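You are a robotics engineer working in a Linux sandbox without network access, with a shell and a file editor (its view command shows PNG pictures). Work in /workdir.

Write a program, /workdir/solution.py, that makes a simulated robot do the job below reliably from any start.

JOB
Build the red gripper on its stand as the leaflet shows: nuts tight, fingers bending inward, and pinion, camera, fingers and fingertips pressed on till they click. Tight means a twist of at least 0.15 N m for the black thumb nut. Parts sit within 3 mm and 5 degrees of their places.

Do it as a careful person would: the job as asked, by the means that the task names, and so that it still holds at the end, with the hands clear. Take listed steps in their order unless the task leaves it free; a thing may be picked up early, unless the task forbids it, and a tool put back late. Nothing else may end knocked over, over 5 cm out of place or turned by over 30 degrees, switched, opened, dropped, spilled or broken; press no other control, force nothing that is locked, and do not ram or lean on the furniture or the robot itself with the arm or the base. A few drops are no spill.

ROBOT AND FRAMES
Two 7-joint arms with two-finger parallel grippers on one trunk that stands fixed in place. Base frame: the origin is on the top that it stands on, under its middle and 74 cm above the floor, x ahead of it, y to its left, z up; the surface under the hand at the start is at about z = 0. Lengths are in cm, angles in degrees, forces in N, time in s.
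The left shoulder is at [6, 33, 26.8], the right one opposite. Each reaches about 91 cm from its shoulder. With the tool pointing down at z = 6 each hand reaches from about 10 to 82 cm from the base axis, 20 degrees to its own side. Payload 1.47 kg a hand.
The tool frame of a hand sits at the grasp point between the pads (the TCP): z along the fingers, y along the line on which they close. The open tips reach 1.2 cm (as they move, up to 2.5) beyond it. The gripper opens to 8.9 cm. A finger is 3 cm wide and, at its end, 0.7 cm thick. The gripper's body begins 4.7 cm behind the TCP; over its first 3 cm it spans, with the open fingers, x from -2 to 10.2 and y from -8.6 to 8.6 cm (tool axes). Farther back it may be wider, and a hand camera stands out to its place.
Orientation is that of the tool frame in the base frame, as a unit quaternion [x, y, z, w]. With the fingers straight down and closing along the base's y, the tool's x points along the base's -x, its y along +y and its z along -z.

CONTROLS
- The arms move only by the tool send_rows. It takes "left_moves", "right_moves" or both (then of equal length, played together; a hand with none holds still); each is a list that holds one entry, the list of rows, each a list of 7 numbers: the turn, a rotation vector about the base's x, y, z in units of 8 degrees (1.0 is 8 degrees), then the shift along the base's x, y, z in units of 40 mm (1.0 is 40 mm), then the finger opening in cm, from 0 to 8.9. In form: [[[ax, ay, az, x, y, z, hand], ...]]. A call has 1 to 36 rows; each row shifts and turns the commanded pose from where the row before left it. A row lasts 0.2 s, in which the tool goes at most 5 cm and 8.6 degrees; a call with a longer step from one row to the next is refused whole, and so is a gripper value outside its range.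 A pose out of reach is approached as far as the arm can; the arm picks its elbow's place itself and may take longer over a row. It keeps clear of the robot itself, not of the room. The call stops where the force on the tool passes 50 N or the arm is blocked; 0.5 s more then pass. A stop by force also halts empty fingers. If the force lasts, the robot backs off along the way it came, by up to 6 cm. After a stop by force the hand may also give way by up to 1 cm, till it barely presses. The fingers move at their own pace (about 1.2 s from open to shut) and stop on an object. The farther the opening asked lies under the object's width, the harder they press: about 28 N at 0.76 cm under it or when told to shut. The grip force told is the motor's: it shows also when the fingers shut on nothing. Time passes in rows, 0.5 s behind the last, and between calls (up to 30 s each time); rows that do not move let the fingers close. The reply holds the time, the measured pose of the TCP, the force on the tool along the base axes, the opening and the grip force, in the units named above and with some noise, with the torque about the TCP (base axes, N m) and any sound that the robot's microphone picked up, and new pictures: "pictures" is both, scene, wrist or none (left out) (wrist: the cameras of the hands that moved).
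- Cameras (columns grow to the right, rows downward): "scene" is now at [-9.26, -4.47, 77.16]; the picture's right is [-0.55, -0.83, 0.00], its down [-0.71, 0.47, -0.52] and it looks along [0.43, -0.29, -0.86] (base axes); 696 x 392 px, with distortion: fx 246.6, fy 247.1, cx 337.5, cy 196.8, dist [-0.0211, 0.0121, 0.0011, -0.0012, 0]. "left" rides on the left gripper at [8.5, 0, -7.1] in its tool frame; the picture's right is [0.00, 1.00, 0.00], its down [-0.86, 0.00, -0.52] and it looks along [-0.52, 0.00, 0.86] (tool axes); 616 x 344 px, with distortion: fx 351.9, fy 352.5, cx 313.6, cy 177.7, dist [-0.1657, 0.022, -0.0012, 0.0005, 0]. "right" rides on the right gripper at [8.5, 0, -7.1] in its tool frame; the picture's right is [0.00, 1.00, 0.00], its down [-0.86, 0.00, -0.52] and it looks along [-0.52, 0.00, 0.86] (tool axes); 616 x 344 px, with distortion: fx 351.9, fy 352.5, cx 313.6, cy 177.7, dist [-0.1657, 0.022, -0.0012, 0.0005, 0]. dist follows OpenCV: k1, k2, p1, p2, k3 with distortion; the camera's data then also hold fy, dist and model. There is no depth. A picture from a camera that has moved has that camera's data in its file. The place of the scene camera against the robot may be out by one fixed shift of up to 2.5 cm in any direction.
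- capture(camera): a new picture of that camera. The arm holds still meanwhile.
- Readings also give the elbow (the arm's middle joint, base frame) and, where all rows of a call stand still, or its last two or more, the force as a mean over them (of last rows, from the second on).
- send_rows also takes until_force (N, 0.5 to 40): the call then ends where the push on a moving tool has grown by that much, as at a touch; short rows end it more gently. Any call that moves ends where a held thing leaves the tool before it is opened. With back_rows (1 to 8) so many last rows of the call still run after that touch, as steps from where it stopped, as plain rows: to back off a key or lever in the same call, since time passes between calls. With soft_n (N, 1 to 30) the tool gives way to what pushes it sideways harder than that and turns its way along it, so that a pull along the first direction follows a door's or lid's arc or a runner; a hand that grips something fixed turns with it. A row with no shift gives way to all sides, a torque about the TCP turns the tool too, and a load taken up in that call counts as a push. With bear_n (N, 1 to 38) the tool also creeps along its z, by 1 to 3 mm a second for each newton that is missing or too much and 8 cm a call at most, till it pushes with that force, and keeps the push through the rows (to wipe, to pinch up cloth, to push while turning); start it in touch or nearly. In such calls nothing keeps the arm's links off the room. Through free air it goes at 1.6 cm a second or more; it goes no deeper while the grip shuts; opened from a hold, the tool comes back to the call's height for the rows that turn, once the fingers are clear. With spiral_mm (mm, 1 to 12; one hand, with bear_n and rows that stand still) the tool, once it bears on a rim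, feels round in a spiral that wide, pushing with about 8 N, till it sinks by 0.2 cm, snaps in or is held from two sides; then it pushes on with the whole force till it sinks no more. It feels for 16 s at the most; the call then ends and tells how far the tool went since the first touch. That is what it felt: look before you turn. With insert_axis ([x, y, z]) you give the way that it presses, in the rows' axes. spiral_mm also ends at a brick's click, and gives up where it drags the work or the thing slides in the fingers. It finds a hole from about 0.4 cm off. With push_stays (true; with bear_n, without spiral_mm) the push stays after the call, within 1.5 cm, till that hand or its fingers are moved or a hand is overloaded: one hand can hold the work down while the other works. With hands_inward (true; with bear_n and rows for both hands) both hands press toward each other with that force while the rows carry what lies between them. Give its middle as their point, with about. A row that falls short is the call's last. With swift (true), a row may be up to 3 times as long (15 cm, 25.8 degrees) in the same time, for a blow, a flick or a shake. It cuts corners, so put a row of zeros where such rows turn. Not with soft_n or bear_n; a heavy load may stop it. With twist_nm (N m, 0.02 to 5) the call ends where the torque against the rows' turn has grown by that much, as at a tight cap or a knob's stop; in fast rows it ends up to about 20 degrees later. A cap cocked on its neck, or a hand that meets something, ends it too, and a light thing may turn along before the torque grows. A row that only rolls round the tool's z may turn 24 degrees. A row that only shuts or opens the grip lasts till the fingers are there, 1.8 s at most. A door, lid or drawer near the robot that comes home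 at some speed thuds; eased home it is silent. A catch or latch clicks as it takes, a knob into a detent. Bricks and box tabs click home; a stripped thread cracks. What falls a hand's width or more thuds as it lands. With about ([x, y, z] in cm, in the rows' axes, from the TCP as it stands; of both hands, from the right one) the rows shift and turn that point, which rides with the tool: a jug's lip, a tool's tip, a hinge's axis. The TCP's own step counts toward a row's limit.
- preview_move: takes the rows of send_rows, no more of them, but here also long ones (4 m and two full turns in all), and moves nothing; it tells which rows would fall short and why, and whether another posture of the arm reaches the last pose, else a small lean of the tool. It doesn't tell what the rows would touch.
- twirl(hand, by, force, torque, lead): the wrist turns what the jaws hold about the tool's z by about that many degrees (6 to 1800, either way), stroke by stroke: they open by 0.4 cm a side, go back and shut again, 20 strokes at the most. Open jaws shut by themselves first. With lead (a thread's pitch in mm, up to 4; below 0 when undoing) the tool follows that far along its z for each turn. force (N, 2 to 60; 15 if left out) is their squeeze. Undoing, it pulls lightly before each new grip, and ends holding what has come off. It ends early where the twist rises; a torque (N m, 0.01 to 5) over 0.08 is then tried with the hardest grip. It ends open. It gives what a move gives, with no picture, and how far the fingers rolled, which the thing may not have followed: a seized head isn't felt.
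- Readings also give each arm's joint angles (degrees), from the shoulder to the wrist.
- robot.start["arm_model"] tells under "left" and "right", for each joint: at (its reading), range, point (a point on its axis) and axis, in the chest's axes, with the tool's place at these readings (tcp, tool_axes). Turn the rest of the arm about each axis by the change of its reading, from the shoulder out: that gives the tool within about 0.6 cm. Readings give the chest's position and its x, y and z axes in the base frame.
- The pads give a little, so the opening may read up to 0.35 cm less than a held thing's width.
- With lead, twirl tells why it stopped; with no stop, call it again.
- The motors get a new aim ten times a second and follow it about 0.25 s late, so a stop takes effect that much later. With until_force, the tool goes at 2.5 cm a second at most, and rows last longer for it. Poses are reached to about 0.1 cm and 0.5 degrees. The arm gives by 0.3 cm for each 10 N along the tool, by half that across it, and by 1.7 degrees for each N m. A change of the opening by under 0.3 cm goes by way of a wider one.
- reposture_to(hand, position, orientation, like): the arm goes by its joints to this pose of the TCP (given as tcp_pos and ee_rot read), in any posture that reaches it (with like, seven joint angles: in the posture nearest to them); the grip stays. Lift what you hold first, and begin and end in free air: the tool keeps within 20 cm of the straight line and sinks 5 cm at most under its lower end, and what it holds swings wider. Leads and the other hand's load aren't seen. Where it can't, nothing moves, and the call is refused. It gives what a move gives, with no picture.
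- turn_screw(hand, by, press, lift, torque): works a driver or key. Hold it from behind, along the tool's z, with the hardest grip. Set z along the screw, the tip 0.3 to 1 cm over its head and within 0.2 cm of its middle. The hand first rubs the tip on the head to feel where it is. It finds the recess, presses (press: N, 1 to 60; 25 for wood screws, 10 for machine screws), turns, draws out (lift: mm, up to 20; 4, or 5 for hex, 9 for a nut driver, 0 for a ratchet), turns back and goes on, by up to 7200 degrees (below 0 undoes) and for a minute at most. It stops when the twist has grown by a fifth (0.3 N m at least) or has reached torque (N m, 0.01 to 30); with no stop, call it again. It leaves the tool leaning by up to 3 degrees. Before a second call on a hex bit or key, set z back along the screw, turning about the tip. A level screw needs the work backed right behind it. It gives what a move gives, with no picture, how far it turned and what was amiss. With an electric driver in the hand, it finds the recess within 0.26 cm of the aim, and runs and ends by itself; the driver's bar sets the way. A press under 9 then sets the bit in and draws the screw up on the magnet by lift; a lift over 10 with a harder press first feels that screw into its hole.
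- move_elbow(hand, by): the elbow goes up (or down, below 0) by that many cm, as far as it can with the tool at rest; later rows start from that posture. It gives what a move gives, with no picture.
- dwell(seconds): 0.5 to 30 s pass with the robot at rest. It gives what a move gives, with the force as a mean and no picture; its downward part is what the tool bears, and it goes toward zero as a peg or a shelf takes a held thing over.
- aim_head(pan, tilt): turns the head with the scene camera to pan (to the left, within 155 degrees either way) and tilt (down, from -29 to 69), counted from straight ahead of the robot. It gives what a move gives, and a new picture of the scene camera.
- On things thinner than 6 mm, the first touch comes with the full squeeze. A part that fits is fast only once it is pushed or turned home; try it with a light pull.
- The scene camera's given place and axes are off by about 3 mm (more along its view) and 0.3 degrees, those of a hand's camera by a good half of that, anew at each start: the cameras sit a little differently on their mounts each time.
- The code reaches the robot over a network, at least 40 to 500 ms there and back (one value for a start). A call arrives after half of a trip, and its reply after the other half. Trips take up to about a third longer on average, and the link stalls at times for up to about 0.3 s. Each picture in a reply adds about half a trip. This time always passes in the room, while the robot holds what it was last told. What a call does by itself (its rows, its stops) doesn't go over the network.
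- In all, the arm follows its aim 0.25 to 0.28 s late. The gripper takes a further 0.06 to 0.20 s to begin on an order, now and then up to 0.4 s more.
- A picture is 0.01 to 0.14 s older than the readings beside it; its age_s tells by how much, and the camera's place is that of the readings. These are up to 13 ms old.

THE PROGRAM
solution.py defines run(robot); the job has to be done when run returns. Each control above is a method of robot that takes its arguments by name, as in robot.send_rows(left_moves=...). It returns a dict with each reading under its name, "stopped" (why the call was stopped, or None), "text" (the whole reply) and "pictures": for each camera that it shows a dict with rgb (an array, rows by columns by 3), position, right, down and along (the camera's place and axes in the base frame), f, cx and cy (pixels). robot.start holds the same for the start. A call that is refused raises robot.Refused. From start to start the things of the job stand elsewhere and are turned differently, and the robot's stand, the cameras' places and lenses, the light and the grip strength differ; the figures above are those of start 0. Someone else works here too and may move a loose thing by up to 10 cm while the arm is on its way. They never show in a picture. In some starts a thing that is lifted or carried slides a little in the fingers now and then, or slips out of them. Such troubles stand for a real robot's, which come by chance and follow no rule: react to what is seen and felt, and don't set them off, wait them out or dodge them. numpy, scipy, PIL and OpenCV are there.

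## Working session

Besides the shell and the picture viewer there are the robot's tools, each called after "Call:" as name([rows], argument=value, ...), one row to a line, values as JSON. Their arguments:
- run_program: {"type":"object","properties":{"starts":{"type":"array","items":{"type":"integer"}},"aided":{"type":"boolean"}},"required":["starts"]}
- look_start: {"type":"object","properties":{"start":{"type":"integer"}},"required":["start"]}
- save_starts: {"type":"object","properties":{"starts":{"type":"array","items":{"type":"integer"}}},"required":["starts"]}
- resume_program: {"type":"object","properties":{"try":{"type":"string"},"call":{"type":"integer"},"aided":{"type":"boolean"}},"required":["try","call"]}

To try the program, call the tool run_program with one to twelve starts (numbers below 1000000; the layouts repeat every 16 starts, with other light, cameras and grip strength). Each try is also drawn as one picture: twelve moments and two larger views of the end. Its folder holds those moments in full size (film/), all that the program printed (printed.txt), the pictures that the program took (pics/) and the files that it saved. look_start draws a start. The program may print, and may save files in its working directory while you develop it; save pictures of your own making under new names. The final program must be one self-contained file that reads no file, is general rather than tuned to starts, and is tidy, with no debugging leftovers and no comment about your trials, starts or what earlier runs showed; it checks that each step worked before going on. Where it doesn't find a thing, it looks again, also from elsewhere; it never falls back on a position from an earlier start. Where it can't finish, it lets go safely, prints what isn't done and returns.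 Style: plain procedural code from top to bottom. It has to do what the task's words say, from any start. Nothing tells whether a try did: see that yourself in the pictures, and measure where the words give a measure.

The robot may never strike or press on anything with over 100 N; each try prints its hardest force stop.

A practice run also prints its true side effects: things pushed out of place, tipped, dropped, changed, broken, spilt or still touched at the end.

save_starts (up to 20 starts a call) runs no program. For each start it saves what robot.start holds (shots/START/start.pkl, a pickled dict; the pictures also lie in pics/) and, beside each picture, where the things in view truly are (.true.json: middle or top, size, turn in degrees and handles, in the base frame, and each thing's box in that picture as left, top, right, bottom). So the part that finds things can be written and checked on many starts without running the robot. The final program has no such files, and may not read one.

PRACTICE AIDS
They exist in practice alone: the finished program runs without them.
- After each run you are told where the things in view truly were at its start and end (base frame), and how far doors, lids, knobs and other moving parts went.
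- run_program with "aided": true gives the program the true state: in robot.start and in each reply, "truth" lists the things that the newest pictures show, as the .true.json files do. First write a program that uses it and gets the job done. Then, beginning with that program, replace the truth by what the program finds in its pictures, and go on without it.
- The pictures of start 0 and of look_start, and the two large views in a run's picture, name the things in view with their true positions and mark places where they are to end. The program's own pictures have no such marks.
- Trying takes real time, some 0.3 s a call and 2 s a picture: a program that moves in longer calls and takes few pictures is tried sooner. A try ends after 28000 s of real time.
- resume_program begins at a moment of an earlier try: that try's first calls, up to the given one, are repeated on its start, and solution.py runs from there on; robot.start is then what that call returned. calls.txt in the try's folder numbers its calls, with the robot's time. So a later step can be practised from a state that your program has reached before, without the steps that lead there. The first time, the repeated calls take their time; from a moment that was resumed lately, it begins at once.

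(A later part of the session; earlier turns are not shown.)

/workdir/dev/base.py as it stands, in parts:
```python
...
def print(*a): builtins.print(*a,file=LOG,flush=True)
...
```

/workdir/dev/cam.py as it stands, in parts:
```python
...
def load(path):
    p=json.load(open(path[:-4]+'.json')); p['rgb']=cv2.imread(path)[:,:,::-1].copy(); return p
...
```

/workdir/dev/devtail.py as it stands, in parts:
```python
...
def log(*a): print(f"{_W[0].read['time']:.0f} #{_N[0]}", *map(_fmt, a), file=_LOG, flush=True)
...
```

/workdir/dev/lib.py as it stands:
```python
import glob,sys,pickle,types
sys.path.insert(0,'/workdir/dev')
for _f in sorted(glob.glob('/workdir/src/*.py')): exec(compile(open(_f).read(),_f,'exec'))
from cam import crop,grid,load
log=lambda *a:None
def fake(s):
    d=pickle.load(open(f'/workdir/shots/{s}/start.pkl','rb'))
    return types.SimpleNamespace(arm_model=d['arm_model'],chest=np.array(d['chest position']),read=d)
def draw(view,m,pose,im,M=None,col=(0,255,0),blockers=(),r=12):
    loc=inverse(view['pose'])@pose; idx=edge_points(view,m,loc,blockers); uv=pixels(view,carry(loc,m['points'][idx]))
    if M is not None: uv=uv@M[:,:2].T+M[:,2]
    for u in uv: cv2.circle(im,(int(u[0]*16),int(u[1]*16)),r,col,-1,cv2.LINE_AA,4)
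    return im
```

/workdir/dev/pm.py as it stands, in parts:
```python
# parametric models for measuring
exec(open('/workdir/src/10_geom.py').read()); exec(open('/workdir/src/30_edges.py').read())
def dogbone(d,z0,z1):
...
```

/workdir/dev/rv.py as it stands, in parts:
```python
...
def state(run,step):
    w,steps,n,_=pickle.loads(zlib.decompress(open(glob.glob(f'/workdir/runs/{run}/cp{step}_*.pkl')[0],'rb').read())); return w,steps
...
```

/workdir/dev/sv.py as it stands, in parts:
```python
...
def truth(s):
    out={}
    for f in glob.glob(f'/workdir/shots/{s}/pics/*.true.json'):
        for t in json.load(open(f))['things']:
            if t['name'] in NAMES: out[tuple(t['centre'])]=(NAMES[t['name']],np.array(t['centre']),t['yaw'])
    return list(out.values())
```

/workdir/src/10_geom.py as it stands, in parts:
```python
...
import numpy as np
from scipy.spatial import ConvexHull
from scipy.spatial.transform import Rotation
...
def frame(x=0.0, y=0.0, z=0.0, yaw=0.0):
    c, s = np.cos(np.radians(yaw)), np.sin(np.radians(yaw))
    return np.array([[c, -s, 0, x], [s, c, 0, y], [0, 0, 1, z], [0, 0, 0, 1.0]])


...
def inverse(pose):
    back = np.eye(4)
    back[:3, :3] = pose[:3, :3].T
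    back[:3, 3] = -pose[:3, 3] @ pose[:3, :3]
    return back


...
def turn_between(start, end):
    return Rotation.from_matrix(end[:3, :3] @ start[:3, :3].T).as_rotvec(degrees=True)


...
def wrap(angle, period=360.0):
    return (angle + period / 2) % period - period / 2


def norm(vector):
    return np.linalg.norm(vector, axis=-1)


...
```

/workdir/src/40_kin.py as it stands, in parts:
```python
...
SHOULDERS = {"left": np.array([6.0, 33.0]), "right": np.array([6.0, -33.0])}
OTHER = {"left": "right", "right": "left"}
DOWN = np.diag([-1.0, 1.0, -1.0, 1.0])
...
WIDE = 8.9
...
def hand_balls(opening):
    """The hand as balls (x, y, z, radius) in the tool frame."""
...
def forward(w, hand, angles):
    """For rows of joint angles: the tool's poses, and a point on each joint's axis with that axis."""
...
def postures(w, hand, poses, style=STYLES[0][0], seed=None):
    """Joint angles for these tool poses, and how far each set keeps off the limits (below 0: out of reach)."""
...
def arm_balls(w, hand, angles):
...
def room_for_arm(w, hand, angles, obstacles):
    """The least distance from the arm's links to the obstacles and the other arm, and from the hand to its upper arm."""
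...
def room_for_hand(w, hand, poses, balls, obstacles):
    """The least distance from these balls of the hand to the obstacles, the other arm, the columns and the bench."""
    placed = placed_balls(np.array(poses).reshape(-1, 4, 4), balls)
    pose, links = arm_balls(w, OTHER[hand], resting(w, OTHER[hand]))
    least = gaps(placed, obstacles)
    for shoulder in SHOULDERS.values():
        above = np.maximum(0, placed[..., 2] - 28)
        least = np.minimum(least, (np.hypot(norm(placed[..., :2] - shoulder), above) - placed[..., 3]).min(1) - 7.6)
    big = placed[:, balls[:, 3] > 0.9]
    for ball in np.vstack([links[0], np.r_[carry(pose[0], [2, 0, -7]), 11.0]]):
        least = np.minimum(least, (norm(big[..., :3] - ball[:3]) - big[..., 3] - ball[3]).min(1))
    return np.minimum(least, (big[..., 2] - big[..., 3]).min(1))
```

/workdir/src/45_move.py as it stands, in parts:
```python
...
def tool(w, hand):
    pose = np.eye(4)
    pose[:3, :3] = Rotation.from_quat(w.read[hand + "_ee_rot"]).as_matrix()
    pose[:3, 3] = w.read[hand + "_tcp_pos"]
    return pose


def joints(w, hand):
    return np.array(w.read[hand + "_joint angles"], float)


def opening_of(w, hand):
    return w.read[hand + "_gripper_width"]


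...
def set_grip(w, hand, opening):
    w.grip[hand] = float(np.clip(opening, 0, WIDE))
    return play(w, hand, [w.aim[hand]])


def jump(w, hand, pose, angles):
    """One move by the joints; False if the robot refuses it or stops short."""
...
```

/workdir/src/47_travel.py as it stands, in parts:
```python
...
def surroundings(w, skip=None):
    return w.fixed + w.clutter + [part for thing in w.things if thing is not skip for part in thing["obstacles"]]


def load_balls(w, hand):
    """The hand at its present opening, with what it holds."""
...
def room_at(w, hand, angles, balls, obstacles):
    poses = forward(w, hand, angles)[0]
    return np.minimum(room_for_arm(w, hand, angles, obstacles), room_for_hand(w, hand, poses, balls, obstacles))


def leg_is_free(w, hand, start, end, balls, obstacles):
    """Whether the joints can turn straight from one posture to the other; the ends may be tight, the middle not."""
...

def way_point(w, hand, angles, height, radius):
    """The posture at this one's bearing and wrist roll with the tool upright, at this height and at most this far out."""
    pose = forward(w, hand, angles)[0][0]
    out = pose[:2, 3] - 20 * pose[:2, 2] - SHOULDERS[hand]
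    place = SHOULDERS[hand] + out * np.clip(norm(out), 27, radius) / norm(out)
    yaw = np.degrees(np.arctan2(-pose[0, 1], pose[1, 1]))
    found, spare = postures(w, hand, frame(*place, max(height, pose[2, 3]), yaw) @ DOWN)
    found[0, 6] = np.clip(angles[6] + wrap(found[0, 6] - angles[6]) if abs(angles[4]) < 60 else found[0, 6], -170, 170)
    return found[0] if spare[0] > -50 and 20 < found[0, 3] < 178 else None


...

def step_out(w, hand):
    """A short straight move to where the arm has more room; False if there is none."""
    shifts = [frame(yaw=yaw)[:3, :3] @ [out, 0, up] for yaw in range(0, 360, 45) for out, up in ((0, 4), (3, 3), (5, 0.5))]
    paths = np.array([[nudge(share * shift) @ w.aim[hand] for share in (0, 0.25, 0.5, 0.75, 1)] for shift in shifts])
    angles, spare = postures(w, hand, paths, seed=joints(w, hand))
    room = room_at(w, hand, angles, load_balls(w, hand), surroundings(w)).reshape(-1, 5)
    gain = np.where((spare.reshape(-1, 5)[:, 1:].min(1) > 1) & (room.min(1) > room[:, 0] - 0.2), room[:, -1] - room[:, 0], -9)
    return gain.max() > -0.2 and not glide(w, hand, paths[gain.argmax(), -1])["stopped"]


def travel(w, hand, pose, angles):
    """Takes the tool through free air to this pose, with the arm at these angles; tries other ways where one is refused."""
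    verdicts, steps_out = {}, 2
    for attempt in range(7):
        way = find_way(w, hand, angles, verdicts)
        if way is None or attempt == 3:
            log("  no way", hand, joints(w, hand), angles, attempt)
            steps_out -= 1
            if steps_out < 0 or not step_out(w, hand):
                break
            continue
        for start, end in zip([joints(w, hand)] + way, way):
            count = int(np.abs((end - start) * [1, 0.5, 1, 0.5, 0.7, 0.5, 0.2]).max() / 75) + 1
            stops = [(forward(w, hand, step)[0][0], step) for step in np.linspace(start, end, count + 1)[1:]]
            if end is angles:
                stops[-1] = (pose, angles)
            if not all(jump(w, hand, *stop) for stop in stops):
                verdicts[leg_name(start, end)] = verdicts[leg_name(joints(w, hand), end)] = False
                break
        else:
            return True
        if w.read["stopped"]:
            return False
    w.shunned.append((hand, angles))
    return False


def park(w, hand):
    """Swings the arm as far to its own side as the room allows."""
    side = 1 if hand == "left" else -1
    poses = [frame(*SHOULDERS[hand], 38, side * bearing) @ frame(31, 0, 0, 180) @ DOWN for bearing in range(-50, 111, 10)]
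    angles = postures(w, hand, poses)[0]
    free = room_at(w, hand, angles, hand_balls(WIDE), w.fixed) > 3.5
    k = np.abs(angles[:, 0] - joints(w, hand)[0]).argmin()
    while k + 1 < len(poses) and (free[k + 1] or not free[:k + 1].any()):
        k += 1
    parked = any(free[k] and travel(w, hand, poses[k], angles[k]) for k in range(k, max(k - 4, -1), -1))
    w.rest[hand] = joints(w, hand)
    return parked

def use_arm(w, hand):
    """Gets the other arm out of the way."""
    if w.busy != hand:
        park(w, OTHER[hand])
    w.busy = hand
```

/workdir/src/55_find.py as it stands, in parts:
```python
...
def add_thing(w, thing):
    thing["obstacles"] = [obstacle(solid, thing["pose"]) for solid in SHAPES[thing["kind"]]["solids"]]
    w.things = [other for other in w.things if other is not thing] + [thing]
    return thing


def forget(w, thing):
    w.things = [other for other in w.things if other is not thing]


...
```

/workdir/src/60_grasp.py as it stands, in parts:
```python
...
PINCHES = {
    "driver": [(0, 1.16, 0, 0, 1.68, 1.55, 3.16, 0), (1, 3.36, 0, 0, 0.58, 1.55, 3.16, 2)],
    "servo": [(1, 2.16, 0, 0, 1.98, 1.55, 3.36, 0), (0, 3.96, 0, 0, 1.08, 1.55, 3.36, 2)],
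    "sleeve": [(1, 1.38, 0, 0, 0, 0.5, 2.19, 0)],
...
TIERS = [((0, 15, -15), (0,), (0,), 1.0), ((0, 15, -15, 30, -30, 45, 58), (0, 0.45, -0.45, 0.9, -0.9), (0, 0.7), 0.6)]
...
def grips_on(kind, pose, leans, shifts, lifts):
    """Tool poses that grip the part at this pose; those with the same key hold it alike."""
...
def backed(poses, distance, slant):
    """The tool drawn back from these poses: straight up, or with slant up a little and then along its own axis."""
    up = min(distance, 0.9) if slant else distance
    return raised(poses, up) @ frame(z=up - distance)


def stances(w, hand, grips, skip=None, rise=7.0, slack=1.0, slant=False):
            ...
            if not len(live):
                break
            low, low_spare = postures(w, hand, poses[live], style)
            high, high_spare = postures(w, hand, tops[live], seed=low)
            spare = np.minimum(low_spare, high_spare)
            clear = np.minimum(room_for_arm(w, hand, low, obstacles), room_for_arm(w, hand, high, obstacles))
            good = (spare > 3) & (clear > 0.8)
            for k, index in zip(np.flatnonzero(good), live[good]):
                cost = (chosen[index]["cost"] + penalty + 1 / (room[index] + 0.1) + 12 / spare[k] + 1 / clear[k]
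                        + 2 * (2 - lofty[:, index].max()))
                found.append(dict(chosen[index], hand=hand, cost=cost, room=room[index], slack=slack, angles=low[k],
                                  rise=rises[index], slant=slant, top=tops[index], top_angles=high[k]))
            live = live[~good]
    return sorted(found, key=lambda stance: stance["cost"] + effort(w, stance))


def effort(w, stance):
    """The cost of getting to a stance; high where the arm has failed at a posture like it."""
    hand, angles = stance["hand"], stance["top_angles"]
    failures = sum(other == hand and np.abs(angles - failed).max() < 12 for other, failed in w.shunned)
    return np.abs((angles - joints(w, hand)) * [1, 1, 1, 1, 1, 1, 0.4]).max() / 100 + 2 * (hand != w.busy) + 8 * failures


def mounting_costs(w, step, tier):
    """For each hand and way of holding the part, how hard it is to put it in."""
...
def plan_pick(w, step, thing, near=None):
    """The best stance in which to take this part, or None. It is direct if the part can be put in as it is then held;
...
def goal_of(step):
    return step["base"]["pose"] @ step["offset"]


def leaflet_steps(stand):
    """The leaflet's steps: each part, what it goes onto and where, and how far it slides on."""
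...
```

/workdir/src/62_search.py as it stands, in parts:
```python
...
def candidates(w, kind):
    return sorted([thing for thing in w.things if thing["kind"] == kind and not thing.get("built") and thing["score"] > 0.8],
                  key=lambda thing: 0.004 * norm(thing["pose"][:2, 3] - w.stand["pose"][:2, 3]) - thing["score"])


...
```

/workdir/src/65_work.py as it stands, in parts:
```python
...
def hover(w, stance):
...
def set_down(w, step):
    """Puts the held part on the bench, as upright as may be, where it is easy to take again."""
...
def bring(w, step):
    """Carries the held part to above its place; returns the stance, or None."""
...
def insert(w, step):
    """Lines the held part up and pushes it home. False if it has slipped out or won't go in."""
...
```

```bash
cd /workdir; cat > dev/t25.py <<'EOF'
exec(open('/workdir/dev/rv.py').read())
w,steps=state('014_start1',0)
def dev(a,b):
    an=np.linspace(a,b,21); P=forward(w,'left',an)[0]; p=P[:,:3,3]; d=p[-1]-p[0]; t=np.clip((p-p[0])@d/(d@d),0,1)
    print('dev',norm(p-p[0]-t[:,None]*d).max().round(1),'sink',(p[[0,-1],2].min()-p[:,2].min()).round(1),'turn',norm(turn_between(P[0],P[-1])).round(),'len',norm(d).round(), room_at(w,'left',an,hand_balls(2),w.fixed).min())
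a=np.array([62.6,-52.7,-35.2,150.4,151.9,-78.0,-132.2]); 
for e in ([46,-21,0,148,0,53,-134],[46,-21,0,148,0,53,47]): dev(a,(a+e)/2)
dev([50.0,-39.9,-17.3,153.7,68.8,-11.1,-112.4],[60.4,-52.2,-34.6,150.8,152.5,-77.2,-130.9])
dev([42.5,-27.0,-0.4,153.3,-0.1,53.6,-107.9],[50.0,-39.9,-17.3,153.7,68.8,-11.1,-112.4])
dev([30,-20,0,130,85,0,-50],[30,-20,0,130,0,60,40])
dev([30,-20,0,130,170,-60,-132],[30,-20,0,130,0,60,40])
dev(a,[30,-20,0,130,170,-60,-132])
EOF
python3 dev/t25.py; grep -c . runs/014_start1/calls.txt; grep -v "no way" runs/014_start7/log.txt | cut -c1-200 | tail -62 | grep -v "stand \|settled"
```

```text
dev 10.2 sink 0.2 turn 104.0 len 37.0 1.9785339063796643
dev 10.2 sink 0.2 turn 68.0 len 37.0 1.9785339063796643
dev 10.7 sink 0.3 turn 95.0 len 36.0 1.7911765818692418
dev 10.4 sink 0.0 turn 104.0 len 29.0 4.0
dev 9.2 sink 0.0 turn 60.0 len 21.0 4.0
dev 20.6 sink 0.0 turn 9.0 len 16.0 4.0
dev 2.4 sink 0.0 turn 18.0 len 16.0 1.9785339063796643
61
487 #235   down False [ 0.07  -0.039 -0.023]
488 #236   grip 3.990 27.800 (0.300 -0.400 0.700)
488 #237   load servo [ 0.014 -0.005 -0.     0.    -0.    -0.438] 0.553
490 #238 bring [29.241 17.436 15.971] [ 65  28   0 107   0  44 -70] 4.099 0.168
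495 #240   load servo [-0.     0.002 -0.043 -0.    -3.616  0.   ] 0.616
495 #240 SLID
495 #240   off [ 0.047 -0.099 -9.523] [ 2.676  2.386 -0.044]
496 #242   load servo [ 0.009  0.    -0.012 -0.     1.199  0.   ] 0.527
496 #242   off [ 0.02   0.064 -1.684] [-0.161  0.238 -0.089]
500 #245   sink 4 [0.05  0.106 1.254] (0.900 -0.800 0.900) True 
508 #246 STOP send_rows stopped in row 2 (right hand): it sank and bears again, or is held from two sides; the commanded pose is now the measured one
508 #246   spiral [ 0.22  -0.134 -0.036] (right joints allow a turn about the tool's z of: [280.0, -140.0] the right tool went since the first touch: [0.16, -0.23, -1.27] stopped in row 2 (right hand)
511 #249   built servo [-0.043 -0.024 -0.    -0.367] 0.402
511 #249   built servo [-0.     0.    -0.059 -0.   ] 0.375
511 #249 === STEP 2 sleeve cpu 41.556
511 #249 fetch sleeve right [42.276 23.813] 0.000 1.287 (0 0 0 0 0) [57 54  0 69  0 57 -7] True 3.965 3.027
516 #252   seen (([42.114 23.629] 0.954 0.676 0.000))
522 #254   down False [-0.114 -0.039  0.034]
523 #255   grip 1.370 27.400 (-0.500 0.600 -0.200)
523 #256   load sleeve [0.056 0.009 0.    0.    0.    0.   ] 0.508
525 #257 bring [35.804 18.311 15.09 ] [60 34  0 97  0 49 45] 1.676 0.504
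528 #260   load sleeve [-0.141 -0.006  0.137  0.    -0.18   0.   ] 0.720
528 #260   off [-0.04  -0.092 -8.238] [ 0.255 -0.122  0.   ]
530 #262   load sleeve [-0.121 -0.004  0.12  -0.    -0.166 -0.   ] 0.746
530 #262   off [-0.033  0.055 -6.094] [-0.324 -0.082  0.   ]
533 #264   sink 4 [ 0.003 -0.005  5.614] (-0.100 -0.300 0.100) True 
538 #265 STOP send_rows stopped in row 2 (right hand): it sank and bears again, or is held from two sides; the commanded pose is now the measured one
538 #265   spiral [-0.027 -0.055 -0.086] (right joints allow a turn about the tool's z of: [160.0, -250.0] the right tool went since the first touch: [-0.05, -0.08, -5.7] stopped in row 2 (right hand)
542 #268   built sleeve [-0.039  0.033 -0.    -0.   ] 0.717
542 #268   built sleeve [-0.     0.    -0.112 -0.   ] 0.711
542 #268 === STEP 3 sleeve cpu 43.598
542 #268 fetch sleeve right [25.952 29.529] 0.000 1.164 (0 0 0 0 0) [72 50  0 76  0 54 -2] True 4.233 2.736
553 #275 fetch sleeve right [25.952 29.529] 0.000 1.164 (0 0 0 0 0) [ 72  50   0  76   0  54 -32] True 4.724 3.125
557 #277 fetch sleeve right [25.952 29.529] 0.000 1.164 (0 0 0 0 0) [ 72  50   0  76   0  54 -17] True 4.686 3.086
561 #279 fetch sleeve right [25.952 29.529] 0.000 1.164 (0 0 0 0 0) [ 72  50   0  76   0  54 -47] True 4.638 2.788
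566 #281 fetch sleeve right [25.952 29.529] 0.000 1.164 (0 0 0 0 0) [ 72  50   0  76   0  54 -62] True 4.755 2.561
572 #284 fetch sleeve right [25.952 29.529] 0.000 1.164 (0 0 0 0 0) [72 50  0 76  0 54 13] True 4.799 2.500
574 #285 fetch sleeve right [25.952 29.529] 0.000 1.164 (0 0 0 0 0) [72 50  0 76  0 54 88] True 4.908 2.396
574 #285 fetch sleeve right [25.952 29.529] 0.000 1.164 (0 0 0 0 0) [72 50  0 76  0 54 58] True 4.917 2.338
574 #285 fetch sleeve right [25.952 29.529] 0.000 1.164 (0 0 0 0 0) [72 50  0 76  0 54 73] True 4.921 2.315
574 #285 fetch sleeve right [25.952 29.529] 0.000 1.164 (0 0 0 0 0) [  72   50    0   76    0   54 -122] True 4.923 2.338
574 #285 fetch sleeve right [25.952 29.529] 0.000 1.164 (0 0 0 0 0) [72 50  0 76  0 54 43] True 4.939 2.215
574 #285 fetch sleeve right [25.952 29.529] 0.000 1.164 (0 0 0 0 0) [72 50  0 76  0 54 28] True 4.942 2.201
574 #285 fetch sleeve right [25.952 29.529] 0.000 1.164 (0 0 0 0 0) [ 72  50   0  76   0  54 -77] True 4.961 2.105
574 #285 fetch sleeve right [25.952 29.529] 0.000 1.164 (0 0 0 0 0) [  72   50    0   76    0   54 -137] True 5.036 2.215
574 #285 fetch sleeve right [25.952 29.529] 0.000 1.164 (0 0 0 0 0) [ 72  50   0  76   0  54 103] True 5.173 1.403
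574 #285 fetch sleeve right [25.952 29.529] 0.000 1.164 (0 0 0 0 0) [  72   50    0   76    0   54 -152] True 5.258 2.201
574 #285 fetch sleeve right [25.952 29.529] 0.000 1.164 (0 0 0 0 0) [ 72  50   0  76   0  54 148] True 5.304 1.621
574 #285 fetch sleeve right [25.952 29.529] 0.000 1.164 (0 0 0 0 0) [ 72  50   0  76   0  54 163] True 5.568 3.086
574 #285 fetch sleeve right [25.952 29.529] 0.000 1.164 (0 0 0 0 0) [  72   50    0   76    0   54 -167] True 6.318 2.472
574 #285 fetch sleeve right [25.952 29.529] 0.000 1.164 (0 0 0 0 0) [  72   50    0   76    0   54 -107] True 6.486 1.292
591 #286 END
```

```bash
cd /workdir; cp -r src /tmp/src_v2; python3 - <<'EOF'
import re
p='src/47_travel.py'; s=open(p).read()
a=s.index('def way_point'); b=s.index('def step_out')
s=s[:a]+'''def way_points(w, hand, start, end):
    """Postures with the tool upright: above the start and the end, and at other bearings, with either's wrist roll."""
    ends, places, rolls = forward(w, hand, [start, end])[0], [], []
    for pose in ends:
        out = pose[:2, 3] - 20 * pose[:2, 2] - SHOULDERS[hand]
        places += [(*(SHOULDERS[hand] + out * np.clip(norm(out), 27, radius) / norm(out)), max(height, pose[2, 3]))
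                   for height, radius in ((16, 70), (23, 70), (32, 64), (22, 48), (23, 35), (36, 33), (45, 27), (58, 27))]
    for bearing, (height, radius) in product(range(-75, 76, 30), ((22, 46), (36, 33))):
        places.append((frame(*SHOULDERS[hand], height, bearing) @ frame(radius))[:3, 3])
    angles, spare = postures(w, hand, [frame(*place, 180) @ DOWN for place in places])
    angles = angles[(spare > -50) & (angles[:, 3] > 20) & (angles[:, 3] < 178)]
    rolls = [np.clip(wrap(given[6] + given[4] * (abs(given[4]) > 60)), -170, 170) for given in (start, end)]
    return np.array([[*posture[:6], roll] for posture in angles for roll in rolls])


def leg_name(start, end):
    return tuple(np.round(np.r_[start, end] / 4))


def find_way(w, hand, end, verdicts):
    """Postures to pass through on the way to the end posture, or None; verdicts holds what is known of single legs."""
    start, balls, obstacles = joints(w, hand), load_balls(w, hand), surroundings(w)

    def free(a, b):
        if leg_name(a, b) not in verdicts:
            verdicts[leg_name(a, b)] = leg_is_free(w, hand, a, b, balls, obstacles)
        return verdicts[leg_name(a, b)]

    if free(start, end):
        return [end]
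    nodes = way_points(w, hand, start, end)
    nodes = np.vstack([start, end, nodes[room_at(w, hand, nodes, balls, obstacles) > 1.5]])
    lengths = 40 + np.abs((nodes[:, None] - nodes) * [1, 1, 1, 1, 0.7, 0.7, 0.4]).max(2)
    for _ in range(200):
        before, way = dijkstra(lengths, indices=0, return_predecessors=True)[1], [1]
        if before[1] < 0:
            break
        while way[0]:
            way.insert(0, before[way[0]])
        blocked = next(((a, b) for a, b in zip(way, way[1:]) if not free(nodes[a], nodes[b])), None)
        if blocked is None:
            return list(nodes[way[1:]])
        lengths[blocked] = 0
    return None


def follow_leg(w, hand, start, end, pose, limit):
    """Turns the joints straight to the end posture, in pieces whose arcs stay within limit of their chords."""
    places = forward(w, hand, np.linspace(start, end, 9))[0][:, :3, 3]
    arc = norm(places - np.linspace(places[0], places[-1], 9)).max()
    if arc < limit and np.abs(end - start)[:6].max() < 100:
        if jump(w, hand, forward(w, hand, end)[0][0] if pose is None else pose, end):
            return True
        if w.read["stopped"] or arc < 3 or limit < 5:
            return False
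        limit = 4.5
    middle = (start + end) / 2
    return follow_leg(w, hand, start, middle, None, limit) and follow_leg(w, hand, middle, end, pose, limit)


'''+s[b:]
a=s.index('def travel'); b=s.index('def use_arm')
s=s[:a]+'''def travel(w, hand, pose, angles):
    """Takes the tool through free air to this pose, with the arm at these angles; tries other ways where one is refused."""
    verdicts, w.read["stopped"] = {}, None
    for attempt in range(6):
        way = find_way(w, hand, angles, verdicts)
        if way is None or attempt == 3:
            log("  no way", hand, joints(w, hand), angles, attempt)
            cramped = room_at(w, hand, joints(w, hand)[None], load_balls(w, hand), surroundings(w))[0] < 1.8
            if not ((cramped or way) and attempt < 4 and step_out(w, hand)):
                break
            continue
        for start, end in zip([joints(w, hand)] + way, way):
            if not follow_leg(w, hand, start, end, pose if end is way[-1] else None, 8 if w.held else 14):
                verdicts[leg_name(start, end)] = verdicts[leg_name(joints(w, hand), end)] = False
                break
        else:
            return True
        if w.read["stopped"]:
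            return False
    w.shunned.append((hand, angles))
    return False


def park(w, hand):
    """Swings the arm as far to its own side as the room allows, with the elbow clear of the middle if that can be."""
    side = 1 if hand == "left" else -1
    poses = [frame(*SHOULDERS[hand], 36, side * bearing) @ frame(radius, 0, 0, 180) @ DOWN
             for bearing in range(-50, 111, 10) for radius in (31, 40, 49)]
    angles = postures(w, hand, poses)[0]
    free = np.flatnonzero(room_at(w, hand, angles, hand_balls(WIDE), w.fixed) > 3.5)
    inward = side * arm_balls(w, hand, angles)[1][:, :, 1].reshape(len(poses), -1)
    order_of_merit = sorted(free, key=lambda k: -inward[k].min() - 0.2 * inward[k].mean())
    parked = any(travel(w, hand, poses[k], angles[k]) for k in order_of_merit[:24:2])
    w.rest[hand] = joints(w, hand)
    return parked


'''+s[b:]
open(p,'w').write(s)
p='src/10_geom.py'; s=open(p).read()
s=s.replace("from scipy.spatial import ConvexHull","from scipy.sparse.csgraph import dijkstra\nfrom scipy.spatial import ConvexHull")
open(p,'w').write(s)
EOF
cat dev/t19.py; cat dev/par.sh; cat dev/sim.py | head -80; ls /tmp/prep /tmp/det | head -8
```

```text
exec(open('/workdir/dev/sv.py').read())
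for s in map(int,sys.argv[1:]):
    w=pickle.load(open(f'/tmp/det{s}.pkl','rb')); w.busy='left'; w.rest={}; t0=time.time()
    for h,side in (('left',1),('right',-1)):
        w.rest[OTHER[h]]=w.rest.get(OTHER[h],postures(w,OTHER[h],frame(*SHOULDERS[OTHER[h]],38,-side*60)@frame(31,0,0,180)@DOWN)[0][0])
        poses=[frame(*SHOULDERS[h],38,side*b)@frame(31,0,0,180)@DOWN for b in range(-50,111,10)]; a=postures(w,h,poses)[0]
        free=room_at(w,h,a,hand_balls(WIDE),w.fixed)>3.5; k=free.argmax()
        while k+1<len(a) and free[k+1]: k+=1
        w.rest[h]=a[k]
    out=f'{s}:'
    for step in leaflet_steps(w.stand):
        L=candidates(w,step['kind'])
        if not mounting_costs(w,step,0) and not mounting_costs(w,step,1): out+=f" NOMOUNT-{step['kind']}"
        elif L:
            p=plan_pick(w,step,L[0]); at=L[0]['pose'][:2,3].round().astype(int)
            if p is None: out+=f" NOPICK-{step['kind']}{at}"
            else:
                w.busy=p['hand']
                if p['total']>12 or not p['direct']: out+=f" {'' if p['direct'] else 'RE-'}{step['kind']}{at}[{p['hand'][0]} J3={p['angles'][2]:.0f} {p['key']} r{p['room']:.1f} {p['total']:.0f}]"
        else: out+=' MISSING-'+step['kind']
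        if L: forget(w,L[0])
        step.update(pose=goal_of(step),built=True); add_thing(w,step)
    print(out,f'{time.time()-t0:.0f}s')
#!/bin/bash
export OMP_NUM_THREADS=1
python3 $1 0 1 2 3 4 5 6 7 > /tmp/o1 2>&1 &
python3 $1 8 9 10 11 12 13 14 15 > /tmp/o2 2>&1
wait; cat /tmp/o1 /tmp/o2
# a kinematic stand-in for the robot, to test planning offline
exec(open('/workdir/dev/lib.py').read())
class Fake:
    class Refused(Exception): pass
    def __init__(s,n):
        s.w=fake(n); s.start=s.w.read; s.r=dict(s.start); s.calls=[]
    def aim_head(s,**k): return dict(s.r,pictures=s.start['pictures'])
    def reposture_to(s,hand,position,orientation,like):
        d=np.abs(np.array(like)-s.r[hand+'_joint angles']).max()
        s.r.update({hand+'_tcp_pos':position,hand+'_ee_rot':orientation,hand+'_joint angles':like,'stopped':None}); s.calls.append((hand,np.round(position),np.round(like),round(d))); return dict(s.r)
    def capture(s,camera): s.calls.append('pic'); return dict(pictures=s.start['pictures'])ls: cannot access '/tmp/prep': No such file or directory
ls: cannot access '/tmp/det': No such file or directory
```

```bash
cd /workdir; ls /tmp/det*.pkl | wc -l; cat dev/sv.py | head -40; python3 - <<'EOF'
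p='/workdir/src/60_grasp.py'; s=open(p).read()
s=s.replace('"driver": [(0, 1.16, 0, 0, 1.68, 1.55, 3.16, 0), (1, 3.36, 0, 0, 0.58, 1.55, 3.16, 2)]','"driver": [(0, 1.16, 0, 0, 1.68, 1.85, 3.16, 0), (1, 3.36, 0, 0, 0.58, 1.85, 3.16, 2)]')
s=s.replace('"servo": [(1, 2.16, 0, 0, 1.98, 1.55, 3.36, 0), (0, 3.96, 0, 0, 1.08, 1.55, 3.36, 2)]','"servo": [(1, 2.16, 0, 0, 1.98, 1.85, 3.36, 0), (0, 3.96, 0, 0, 1.08, 1.85, 3.36, 2)]')
s=s.replace('''+ 1 / clear[k]
                        + 2 * (2 - lofty[:, index].max()))''','''+ 1 / clear[k]
                        + 2 * (2 - lofty[:, index].max()) + max(0, low[k, 0] - 50) / 8)''')
s=s.replace('''    failures = sum(other == hand and np.abs(angles - failed).max() < 12 for other, failed in w.shunned)
    return np.abs((angles - joints(w, hand)) * [1, 1, 1, 1, 1, 1, 0.4]).max() / 100 + 2 * (hand != w.busy) + 8 * failures''',
'''    misses = [np.abs(angles - failed) for other, failed in w.shunned if other == hand]
    failures = sum((miss[:6].max() < 15) + (miss.max() < 25) for miss in misses)
    return np.abs((angles - joints(w, hand)) * [1, 1, 1, 1, 1, 1, 0.4]).max() / 100 + (hand != w.busy) + 4 * failures''')
open(p,'w').write(s)
EOF
```

```text
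16
exec(open('/workdir/dev/lib.py').read())
def survey_data(s):
    p=[x for x in glob.glob(f'/workdir/runs/0[01][09]_start{s}') if x.split('/')[-1][:3] in('009','010')][0]
    d=pickle.load(open(p+'/views.pkl','rb'))
    for v in d['views']+d['overviews']: v['tone']=cv2.GaussianBlur(np.sqrt(v['rgb'].astype(np.float32)+10),(0,0),0.6)
    w=fake(s); w.bench,w.bounds,w.overviews=d['bench'],d['bounds'],d['overviews']; w.things=[]; w.held=None
    w.fixed=[obstacle(x) for x in trunk_solids()]+[obstacle(box(-300,300,w.bounds[1,1]-2,400,-10,300),w.bench)]
    return w,d['views']
import json,time
np.set_printoptions(precision=2,suppress=True,linewidth=200)
def prepared(s):
    w,vs=survey_data(s); w.stripe=999; w.robot=types.SimpleNamespace(start=w.read)
    for v in w.overviews: v['arms']=np.vstack([np.vstack([arm_balls(w,h,joints(w,h))[1][0],[[*carry(tool(w,h),[2,0,-7]),11],[*SHOULDERS[h],27,9]]]) for h in OTHER])
    sh=shades(w.overviews[-1]['rgb'],1.5).reshape(-1,3); w.bench_shade={None:np.median(sh[sh[:,1]>np.percentile(sh[:,1],85)],0)}
    learn_bench(w,vs); n=len(w.fixed); w.dbg=[]; find_leaflets(w,vs); w.stand=find_stand(w,vs); print(s,len(w.fixed)-n,w.stand[:2,3],round(yaw_of(w.stand),1),w.dbg)
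    w.stand=add_thing(w,dict(kind='stand',pose=w.stand,built=True)); w.hints=[]; w.tipped=set(); w.shunned=[]
    return w,vs
NAMES={'servo motor':'servo','motor driver':'driver','spacer sleeve':'sleeve','guide deck':'deck','slotted cover':'cover','toothed slider':'slider','black thumb nut':'nut','brass pinion':'pinion','gripper finger':'finger','rubber fingertip':'fingertip'}
def truth(s):
    out={}
    for f in glob.glob(f'/workdir/shots/{s}/pics/*.true.json'):
        for t in json.load(open(f))['things']:
            if t['name'] in NAMES: out[tuple(t['centre'])]=(NAMES[t['name']],np.array(t['centre']),t['yaw'])
    return list(out.values())
```

```bash
cd /workdir; python3 - <<'EOF'
p='/workdir/src/40_kin.py'; s=open(p).read()
s=s.replace('''    for shoulder in SHOULDERS.values():
        above = np.maximum(0, placed[..., 2] - 28)
        least = np.minimum(least, (np.hypot(norm(placed[..., :2] - shoulder), above) - placed[..., 3]).min(1) - 7.6)''',
'''    above, keep_off = np.maximum(0, placed[..., 2] - 28), placed[..., 3] + np.where(placed[..., 3] > 0.7, 7.6, 6.3)
    for shoulder in SHOULDERS.values():
        least = np.minimum(least, (np.hypot(norm(placed[..., :2] - shoulder), above) - keep_off).min(1))''')
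open(p,'w').write(s)
EOF
cat > dev/t26.py <<'EOF'
exec(open('/workdir/dev/sv.py').read())
N=[0]
def put(w,h,pose,a):
    w.read.update({h+'_tcp_pos':pose[:3,3].copy(),h+'_ee_rot':Rotation.from_matrix(pose[:3,:3]).as_quat(),h+'_joint angles':np.array(a),'stopped':None}); w.aim[h]=pose; N[0]+=1
def jump(w,h,pose,a): put(w,h,pose,a); return True
def play(w,h,poses,**k):
    a=joints(w,h)
    for p in poses: a=postures(w,h,p,seed=a)[0][0]
    put(w,h,poses[-1],a); w.read[h+'_gripper_width']=w.grip[h]; return w.read
for s in map(int,sys.argv[1:]):
    w=pickle.load(open(f'/tmp/det{s}.pkl','rb')); w.busy=None; w.rest={}; t0=time.time(); w.read=dict(w.read); w.aim={h:tool(w,h) for h in OTHER}; w.grip={h:WIDE for h in OTHER}; w.calibrated=set(OTHER); N[0]=0
    use_arm(w,'left'); use_arm(w,'right'); out=f'{s}: {w.rest["left"].round()[[0,1]]} {w.rest["right"].round()[[0,1]]}'
    for step in leaflet_steps(w.stand):
        L=candidates(w,step['kind']); w.shunned=[]; kind=step['kind']
        if not mounting_costs(w,step,0) and not mounting_costs(w,step,1): out+=f" NOMOUNT-{kind}"
        elif L:
            for attempt in range(4):
                p=plan_pick(w,step,L[0]); at=L[0]['pose'][:2,3].round().astype(int)
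                if p is None: out+=f" NOPICK-{kind}{at}"; break
                h=p['hand']
                if not hover(w,p): out+=f" NOHOVER-{kind}{at}{h[0]}{p['top_angles'].round()}"; continue
                if p['total']>15 or not p['direct'] or abs(p['angles'][4])>60: out+=f" {'' if p['direct'] else 'RE-'}{kind}{at}[{h[0]} J1={p['angles'][0]:.0f} J5={p['angles'][4]:.0f} {p['key'][2:]} r{p['room']:.1f} {p['total']:.0f}]"
                set_grip(w,h,p['width']); forget(w,L[0]); w.held=dict(kind=kind,hand=h,width=p['width'],opening=p['width'],in_hand=inverse(p['pose'])@L[0]['pose'])
                if p['direct']:
                    if not bring(w,step): out+=f" NOBRING-{kind}{h[0]}"
                elif not set_down(w,step): out+=f" NOSET-{kind}"
                else: forget(w,w.things[-1])
                w.held=None; break
        else: out+=' MISSING-'+kind
        if L: forget(w,L[0])
        step.update(pose=goal_of(step),built=True); add_thing(w,step)
    print(out,f'{N[0]} moves {time.time()-t0:.0f}s')
EOF
time dev/par.sh dev/t26.py
```

```text
0: [-90.   3.] [-90.   3.] sleeve[ 22 -43][r J1=-41 J5=18 (-15, 0.45, 0.7) r0.5 16] sleeve[ 10 -46][r J1=-32 J5=165 (0, 0, 0) r1.4 14] RE-sleeve[ 17 -25][r J1=35 J5=1 (-30, 0, 0) r3.7 17] MISSING-pinion slider[ 20 -32][r J1=46 J5=163 (0, 0, 0) r0.8 16] RE-nut[ 10 -42][r J1=-62 J5=-1 (-30, 0, 0) r1.8 20] 114 moves 23s
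1: [-90.   3.] [-90.   3.] driver[21 36][l J1=-8 J5=-2 (-15, 0, 0) r2.2 15] sleeve[ 7 21][r J1=86 J5=27 (-15, 0, 0) r1.6 15] RE-nut[12 24][l J1=51 J5=3 (-30, 0, 0) r2.5 18] 124 moves 35s
2: [-90.   3.] [-90.   3.] slider[20 37][l J1=28 J5=165 (0, 0, 0.7) r1.3 14] finger[20 19][r J1=77 J5=-7 (-15, 0, 0) r0.8 19] 132 moves 22s
3: [-90.   3.] [-90.   3.] servo[ 17 -25][l J1=79 J5=6 (15, 0, 0) r1.4 15] nut[ 23 -34][l J1=76 J5=-0 (0, 0, 0.7) r0.1 21] RE-finger[  7 -21][l J1=42 J5=-56 (-15, 0, 0) r1.0 25] 134 moves 23s
4: [-90.   3.] [-90.   3.] RE-deck[ 2 48][l J1=-88 J5=-15 (-30, 0, 0) r3.2 18] RE-slider[24 43][l J1=-34 J5=9 (-15, 0, 0) r2.9 16] RE-finger[17 10][l J1=64 J5=-0 (0, 0, 0) r1.4 22] fingertip[11 -1][r J1=76 J5=28 (-15, 0, 0) r0.6 16] 123 moves 37s
5: [-90.   3.] [ 30. -32.] NOBRING-coverl fingertip[14 24][r J1=78 J5=20 (-15, 0, 0) r1.0 15] NOHOVER-fingertip[ -5 -10]r[115. -32.   0. 170.  -0.  43. -95.] fingertip[ -5 -10][l J1=56 J5=-15 (-15, 0, 0) r2.6 20] 119 moves 42s
6: [-90.   3.] [-90.   3.] servo[ 16 -25][l J1=76 J5=18 (-15, 0, 0) r1.6 18] RE-sleeve[ 7 -4][r J1=73 J5=55 (-30, 0, 0) r0.5 24] nut[ 21 -39][r J1=18 J5=172 (0, 0, 0) r1.9 15] RE-fingertip[ 11 -41][r J1=-79 J5=10 (-30, 0.9, 0) r0.7 24] 127 moves 26s
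7: [-90.   3.] [ 30. -32.] sleeve[66 23][l J1=14 J5=-22 (15, -0.9, 0) r0.3 17] MISSING-pinion fingertip[26 24][r J1=73 J5=-8 (-15, 0, 0.7) r0.6 17] 108 moves 26s
8: [-90.   3.] [ 30. -32.] MISSING-pinion NOHOVER-slider[-11   4]l[132. -18.   0. 154. -21.  46. -75.] NOHOVER-slider[-11   4]l[132. -18.   0. 154. -21.  46. -75.] NOHOVER-slider[-11   4]l[139. -27.   0. 145. -17.  64. 105.] NOHOVER-slider[-11   4]l[132. -18.   0. 154. -21.  46. -75.] RE-nut[15 25][r J1=76 J5=20 (-15, 0, 0) r1.0 19] NOHOVER-nut[ 29 -23]l[ 67.  33.   0.  92.   0.  55. -23.] finger[ 6 21][r J1=92 J5=-26 (-15, 0, 0) r1.5 18] 120 moves 33s
9: [-90.   3.] [-90.   3.] servo[ 11 -20][l J1=85 J5=-10 (-15, 0, 0) r3.3 19] RE-pinion[  6 -23][l J1=86 J5=-80 (-30, 0, 0) r0.9 29] RE-nut[ 23 -44][r J1=-59 J5=36 (30, -0.9, 0) r0.2 23] RE-fingertip[ 19 -36][r J1=-62 J5=32 (45, -0.45, 0) r0.4 23] 128 moves 25s
10: [-90.   3.] [ 30. -32.] servo[20 33][l J1=43 J5=163 (0, 0, 0) r1.5 15] slider[ 8 -5][l J1=81 J5=20 (-15, 0.45, 0.7) r0.6 17] nut[ 1 20][r J1=95 J5=0 (0, 0, 0) r0.8 15] NOHOVER-nut[ 29 -19]l[ 66.  27.   0. 102.  -0.  51. -39.] finger[18 14][l J1=65 J5=-33 (-15, 0, 0) r0.4 16] 119 moves 29s
11: [-90.   3.] [-90.   3.] servo[ 7 51][l J1=-84 J5=-3 (-15, 0, 0) r4.0 16] NOPICK-pinion[10 26] RE-nut[  8 -22][l J1=84 J5=26 (-15, 0.45, 0) r0.8 22] RE-nut[31 11][l J1=36 J5=17 (-15, 0, 0) r0.5 16] camera[16 22][r J1=80 J5=-0 (0, -0.45, 0) r0.6 19] finger[10 21][r J1=85 J5=-9 (-15, 0, 0) r2.2 18] 121 moves 34s
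12: [-90.   3.] [-90.   3.] sleeve[20 39][l J1=-22 J5=-3 (-15, 0.45, 0) r0.9 15] RE-nut[36 16][l J1=25 J5=12 (-15, 0, 0) r0.7 14] camera[19 36][r J1=75 J5=18 (-15, 0, 0) r2.6 17] fingertip[23 14][r J1=75 J5=-26 (-15, 0, 0.7) r0.8 16] 118 moves 24s
13: [-90.   3.] [-90.   3.] pinion[ 17 -24][l J1=79 J5=0 (0, 0, 0) r1.2 16] RE-nut[ 13 -23][r J1=49 J5=5 (-30, 0, 0) r3.5 17] 115 moves 36s
14: [-90.   3.] [-90.   3.] servo[ 5 14][r J1=91 J5=-0 (0, 0, 0) r3.6 16] sleeve[10  2][r J1=78 J5=24 (15, 0, 0) r0.2 17] NOHOVER-sleeve[-4 21]r[ 61.  32.  45. 106. -28.  53. -60.] sleeve[-4 21][r J1=52 J5=-37 (15, 0, 0) r1.6 19] sleeve[28 40][r J1=75 J5=-7 (15, 0, 0) r1.4 15] MISSING-pinion slider[17 45][l J1=-8 J5=170 (0, 0, 0.7) r3.3 17] NOHOVER-nut[-2 11]l[ 109.  -38.    0.  172.   -0.   46. -114.] NOHOVER-nut[-2 11]l[ 109.  -38.    0.  172.   -0.   46. -114.] nut[-2 11][l J1=142 J5=-37 (0, 0, 0) r2.0 22] RE-nut[ 17 -35][l J1=77 J5=18 (-15, 0, 0) r0.8 20] fingertip[ 11 -21][l J1=85 J5=18 (-15, 0, 0) r1.5 15] 121 moves 48s
15: [-90.   3.] [ 30. -32.] cover[ 19 -25][l J1=78 J5=0 (0, -0.9, 0) r0.4 17] NOHOVER-nut[-6 -6]r[ 120.  -35.    0.  174.  -18.   30. -130.] RE-nut[-6 -6][l J1=57 J5=-7 (-30, 0, 0) r0.7 28] 129 moves 35s
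real	4m25.560s
user	8m15.123s
sys	0m0.455s
```

```bash
cd /workdir; python3 - <<'EOF'
p='/workdir/src/47_travel.py'; s=open(p).read()
s=s.replace("np.clip(norm(out), 27, radius)","min(max(norm(out), 27), radius)")
s=s.replace("(36, 33), (45, 27), (58, 27))]","(36, 33), (42, 20), (58, 27))]")
s=s.replace("product(range(-75, 76, 30), ((22, 46), (36, 33)))","product(range(-120, 121, 40), ((22, 46), (36, 33), (42, 20)))")
a=s.index('def park'); b=s.index('def use_arm')
s=s[:a]+'''def park(w, hand):
    """Takes the arm as far from the middle of the bench as the room allows."""
    side = 1 if hand == "left" else -1
    poses = np.array([frame(*SHOULDERS[hand], height, side * bearing) @ frame(radius, 0, 0, 180) @ DOWN
                      for bearing in range(-60, 101, 10) for height, radius in ((36, 31), (36, 46), (56, 27), (56, 38))])
    angles, spare = postures(w, hand, poses)
    free = np.flatnonzero((spare > 3) & (room_at(w, hand, angles, hand_balls(WIDE), w.fixed) > 3.5))
    centres = np.concatenate([arm_balls(w, hand, angles)[1][:, 2:, :3], poses[:, None, :3, 3]], 1)
    merit = sum(norm(centres - probe).min(1) for probe in ([32, side * 15, 22], [12, 0, 45])) - 0.1 * poses[:, 2, 3]
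    parked = any(travel(w, hand, poses[k], angles[k]) for k in sorted(free, key=lambda k: -merit[k])[:24:2])
    w.rest[hand] = joints(w, hand)
    return parked


'''+s[b:]
open(p,'w').write(s)
EOF
cat > dev/t27.py <<'EOF'
exec(open('/workdir/dev/sv.py').read())
w=pickle.load(open('/tmp/det11.pkl','rb')); w.busy='left'; w.rest={}
t=candidates(w,'pinion')[0]; print(t['pose'][:3,3], [ (x['kind'],x['pose'][:2,3].round()) for x in w.things if norm(x['pose'][:3,3]-t['pose'][:3,3])<14], [(c['low'],c['high']) for c in w.clutter if norm(c['low']-t['pose'][:3,3])<14])
G=grips_on('pinion',t['pose'],*TIERS[1][:3]); P=np.array([g['pose'] for g in G]); b=hand_balls(2.6)
print(sorted({g['key'][2:] for g in G}))
for name,ob in (('all',surroundings(w,t)),('fixed',w.fixed),('none',[])):
    r=np.min([room_for_hand(w,'left',backed(P,d,True),b,ob) for d in (0,.9,1.8,3,5,7)],0); k=r.argsort()[::-1][:4]; print(name,[(G[i]['key'][2:],round(r[i],2)) for i in k])
print([ (n,c,y) for n,c,y in truth(11) if n=='pinion'])
EOF
python3 dev/t27.py; OMP_NUM_THREADS=1 python3 dev/t26.py 5 8 & OMP_NUM_THREADS=1 python3 dev/t26.py 14 15; wait
```

```text
[10.13 26.38  0.  ] [('sleeve', array([23., 30.])), ('camera', array([16., 22.])), ('pinion', array([10., 26.])), ('finger', array([10., 21.]))] []
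[(-30, -0.45, 0), (-30, 0, 0), (-15, -0.9, 0), (-15, -0.45, 0), (-15, 0, 0), (-15, 0.45, 0), (0, -0.9, 0), (0, -0.45, 0), (0, 0, 0), (0, 0.45, 0), (0, 0.9, 0), (15, -0.45, 0), (15, 0, 0), (15, 0.45, 0), (15, 0.9, 0), (30, 0, 0), (30, 0.45, 0), (45, 0, 0), (45, 0.45, 0), (58, 0, 0), (58, 0.45, 0), (58, 0.9, 0)]
all [((-30, 0, 0), np.float64(-0.46)), ((-30, 0, 0), np.float64(-0.74)), ((-30, 0, 0), np.float64(-0.79)), ((58, 0.9, 0), np.float64(-0.84))]
fixed [((58, 0, 0), np.float64(0.16)), ((58, 0.45, 0), np.float64(-0.07)), ((58, 0, 0), np.float64(-0.23)), ((58, 0, 0), np.float64(-0.29))]
none [((58, 0, 0), np.float64(0.16)), ((58, 0.45, 0), np.float64(-0.07)), ((58, 0, 0), np.float64(-0.23)), ((58, 0, 0), np.float64(-0.29))]
[('pinion', array([10.3, 26.1,  0.5]), -155.0)]
5: [-100.   -3.] [ 20. -21.] fingertip[14 24][r J1=78 J5=20 (-15, 0, 0) r1.0 15] NOHOVER-fingertip[ -5 -10]r[115. -32.   0. 170.  -0.  43. -95.] fingertip[ -5 -10][l J1=56 J5=-15 (-15, 0, 0) r2.6 20] 128 moves 43s
8: [-100.   -3.] [ 20. -21.] MISSING-pinion NOHOVER-slider[-11   4]l[132. -18.   0. 154. -21.  46. -75.] NOHOVER-slider[-11   4]l[132. -18.   0. 154. -21.  46. -75.] NOHOVER-slider[-11   4]l[139. -27.   0. 145. -17.  64. 105.] NOHOVER-slider[-11   4]l[132. -18.   0. 154. -21.  46. -75.] RE-nut[15 25][r J1=76 J5=17 (-15, 0, 0) r1.0 19] finger[ 6 21][r J1=92 J5=-26 (-15, 0, 0) r1.5 18] 116 moves 37s
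14: [-100.   -3.] [-100.   -3.] servo[ 5 14][r J1=91 J5=-0 (0, 0, 0) r3.6 16] sleeve[10  2][r J1=78 J5=24 (15, 0, 0) r0.2 17] NOHOVER-sleeve[-4 21]r[ 61.  32.  45. 106. -28.  53. -60.] sleeve[-4 21][r J1=52 J5=-37 (15, 0, 0) r1.6 19] sleeve[28 40][r J1=75 J5=-7 (15, 0, 0) r1.4 15] MISSING-pinion slider[17 45][l J1=-8 J5=170 (0, 0, 0.7) r3.3 17] NOHOVER-nut[-2 11]l[ 109.  -38.    0.  172.   -0.   46. -114.] NOHOVER-nut[-2 11]l[ 109.  -38.    0.  172.   -0.   46. -114.] nut[-2 11][l J1=142 J5=-37 (0, 0, 0) r2.0 22] RE-nut[ 17 -35][l J1=77 J5=18 (-15, 0, 0) r0.8 20] fingertip[ 11 -21][l J1=85 J5=18 (-15, 0, 0) r1.5 15] 116 moves 50s
15: [-100.   -3.] [ 20. -21.] sleeve[14 22][r J1=82 J5=0 (0, 0, 0) r1.0 15] cover[ 19 -25][l J1=78 J5=0 (0, -0.9, 0) r0.4 17] NOHOVER-nut[-6 -6]r[ 120.  -35.    0.  174.  -18.   30. -130.] NOHOVER-nut[-6 -6]r[138. -25.   0. 167. -46.  44. -61.] NOHOVER-nut[-6 -6]l[ 62.  34.  45. 104. -10.  79.  32.] NOHOVER-nut[-6 -6]r[ 120.  -35.    0.  174.  -18.   30. -130.] 123 moves 34s
```

```bash
cd /workdir; cat > dev/t28.py <<'EOF'
exec(open('/workdir/dev/sv.py').read())
w=pickle.load(open('/tmp/det8.pkl','rb')); w.busy='left'; w.rest={'right':np.array([20,-21,0,110,0,80,0.])}
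h='left'; ob=surroundings(w); b=hand_balls(3)
for height in (12,20,30,42,52,60):
  for radius in (17,20,24,28):
    P=np.array([frame(*SHOULDERS[h],height,be)@frame(radius,0,0,180+roll)@DOWN for roll in (0,90,180) for be in range(-80,-141,-10)])
    A,sp=postures(w,h,P); ra=room_for_arm(w,h,A,ob).reshape(3,-1).min(1); rh=room_for_hand(w,h,P,b,ob).reshape(3,-1).min(1)
    print(height,radius,A[0].round(),sp[0].round(),ra,rh)
EOF
python3 dev/t28.py
```

```text
12 17 [ 80. -68.   0. 181.   0.  67.   0.] 0.0 [-0.35 -0.34 -0.35] [ 3.2   2.75 -2.2 ]
12 20 [ 80. -55.   0. 176.   0.  58.   0.] 5.0 [1.17 1.17 1.17] [1.48 4.   0.8 ]
12 24 [ 80. -40.   0. 170.   0.  50.   0.] 11.0 [4. 4. 4.] [-1.04  1.86  2.6 ]
12 28 [ 80. -29.   0. 163.   0.  46.   0.] 18.0 [0.08 0.07 0.08] [-0.35 -0.95 -0.74]
20 17 [ 80. -70.   0. 168.   0.  82.   0.] 10.0 [ 3.19  3.7  -2.25] [ 3.24  2.75 -2.19]
20 20 [ 80. -60.   0. 165.   0.  75.   0.] 16.0 [4.   4.   0.71] [1.39 4.   0.8 ]
20 24 [ 80. -48.   0. 160.   0.  68.   0.] 21.0 [4. 4. 4.] [-2.27  2.25  2.82]
20 28 [ 80. -37.   0. 154.   0.  63.   0.] 27.0 [0.57 0.56 0.57] [-2.21 -0.75 -1.13]
30 17 [ 80. -64.   0. 150.  -0.  95.   0.] 16.0 [4.   4.   3.77] [4. 4. 3.]
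30 20 [ 80. -57.   0. 148.   0.  90.   0.] 23.0 [4. 4. 4.] [1.99 4.   4.  ]
30 24 [ 80. -48.   0. 144.   0.  85.   0.] 32.0 [4. 4. 4.] [-1.59  2.72  3.43]
30 28 [ 80. -40.   0. 139.   0.  80.   0.] 40.0 [1.29 1.28 1.29] [-1.83 -1.23 -0.2 ]
42 17 [ 80. -54.   0. 125.  -0. 109.   0.] 26.0 [1.96 1.95 1.96] [4. 4. 4.]
42 20 [ 80. -49.   0. 123.  -0. 105.   0.] 31.0 [-0.84 -0.85 -0.84] [2.88 4.   4.  ]
42 24 [ 80. -42.   0. 120.  -0. 102.   0.] 38.0 [-4.55 -4.56 -4.56] [-0.34  3.7   4.  ]
42 28 [ 80. -35.   0. 116.   0.  99.   0.] 45.0 [-4.98 -4.98 -4.98] [-1.52  0.84  0.33]
52 17 [ 80. -42.   0. 100.  -0. 122.   0.] 38.0 [1.96 1.95 1.96] [2.85 1.67 3.24]
52 20 [ 80. -38.   0.  98.  -0. 119.   0.] 42.0 [-0.84 -0.85 -0.84] [ 0.   -0.93  0.37]
52 24 [ 80. -32.   0.  95.  -0. 116.   0.] 48.0 [-4.55 -4.56 -4.56] [-2.3 -2.3 -2.3]
52 28 [ 80. -25.   0.  91.  -0. 114.   0.] 55.0 [-8.31 -8.32 -8.31] [-3.71 -2.3  -2.3 ]
60 17 [ 80. -29.   0.  74.  -0. 135.   0.] 43.0 [1.96 1.95 1.96] [-2.5   1.47  1.08]
60 20 [ 80. -24.   0.  71.  -0. 133.   0.] 45.0 [-0.84 -0.85 -0.84] [-3.2  -1.35 -1.74]
60 24 [ 80. -18.   0.  67.  -0. 131.   0.] 47.0 [-4.55 -4.56 -4.56] [-4.4  -5.11 -5.  ]
60 28 [ 80. -11.   0.  61.  -0. 130.   0.] 41.0 [-8.31 -8.32 -8.31] [-6.68 -7.8  -6.31]
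```

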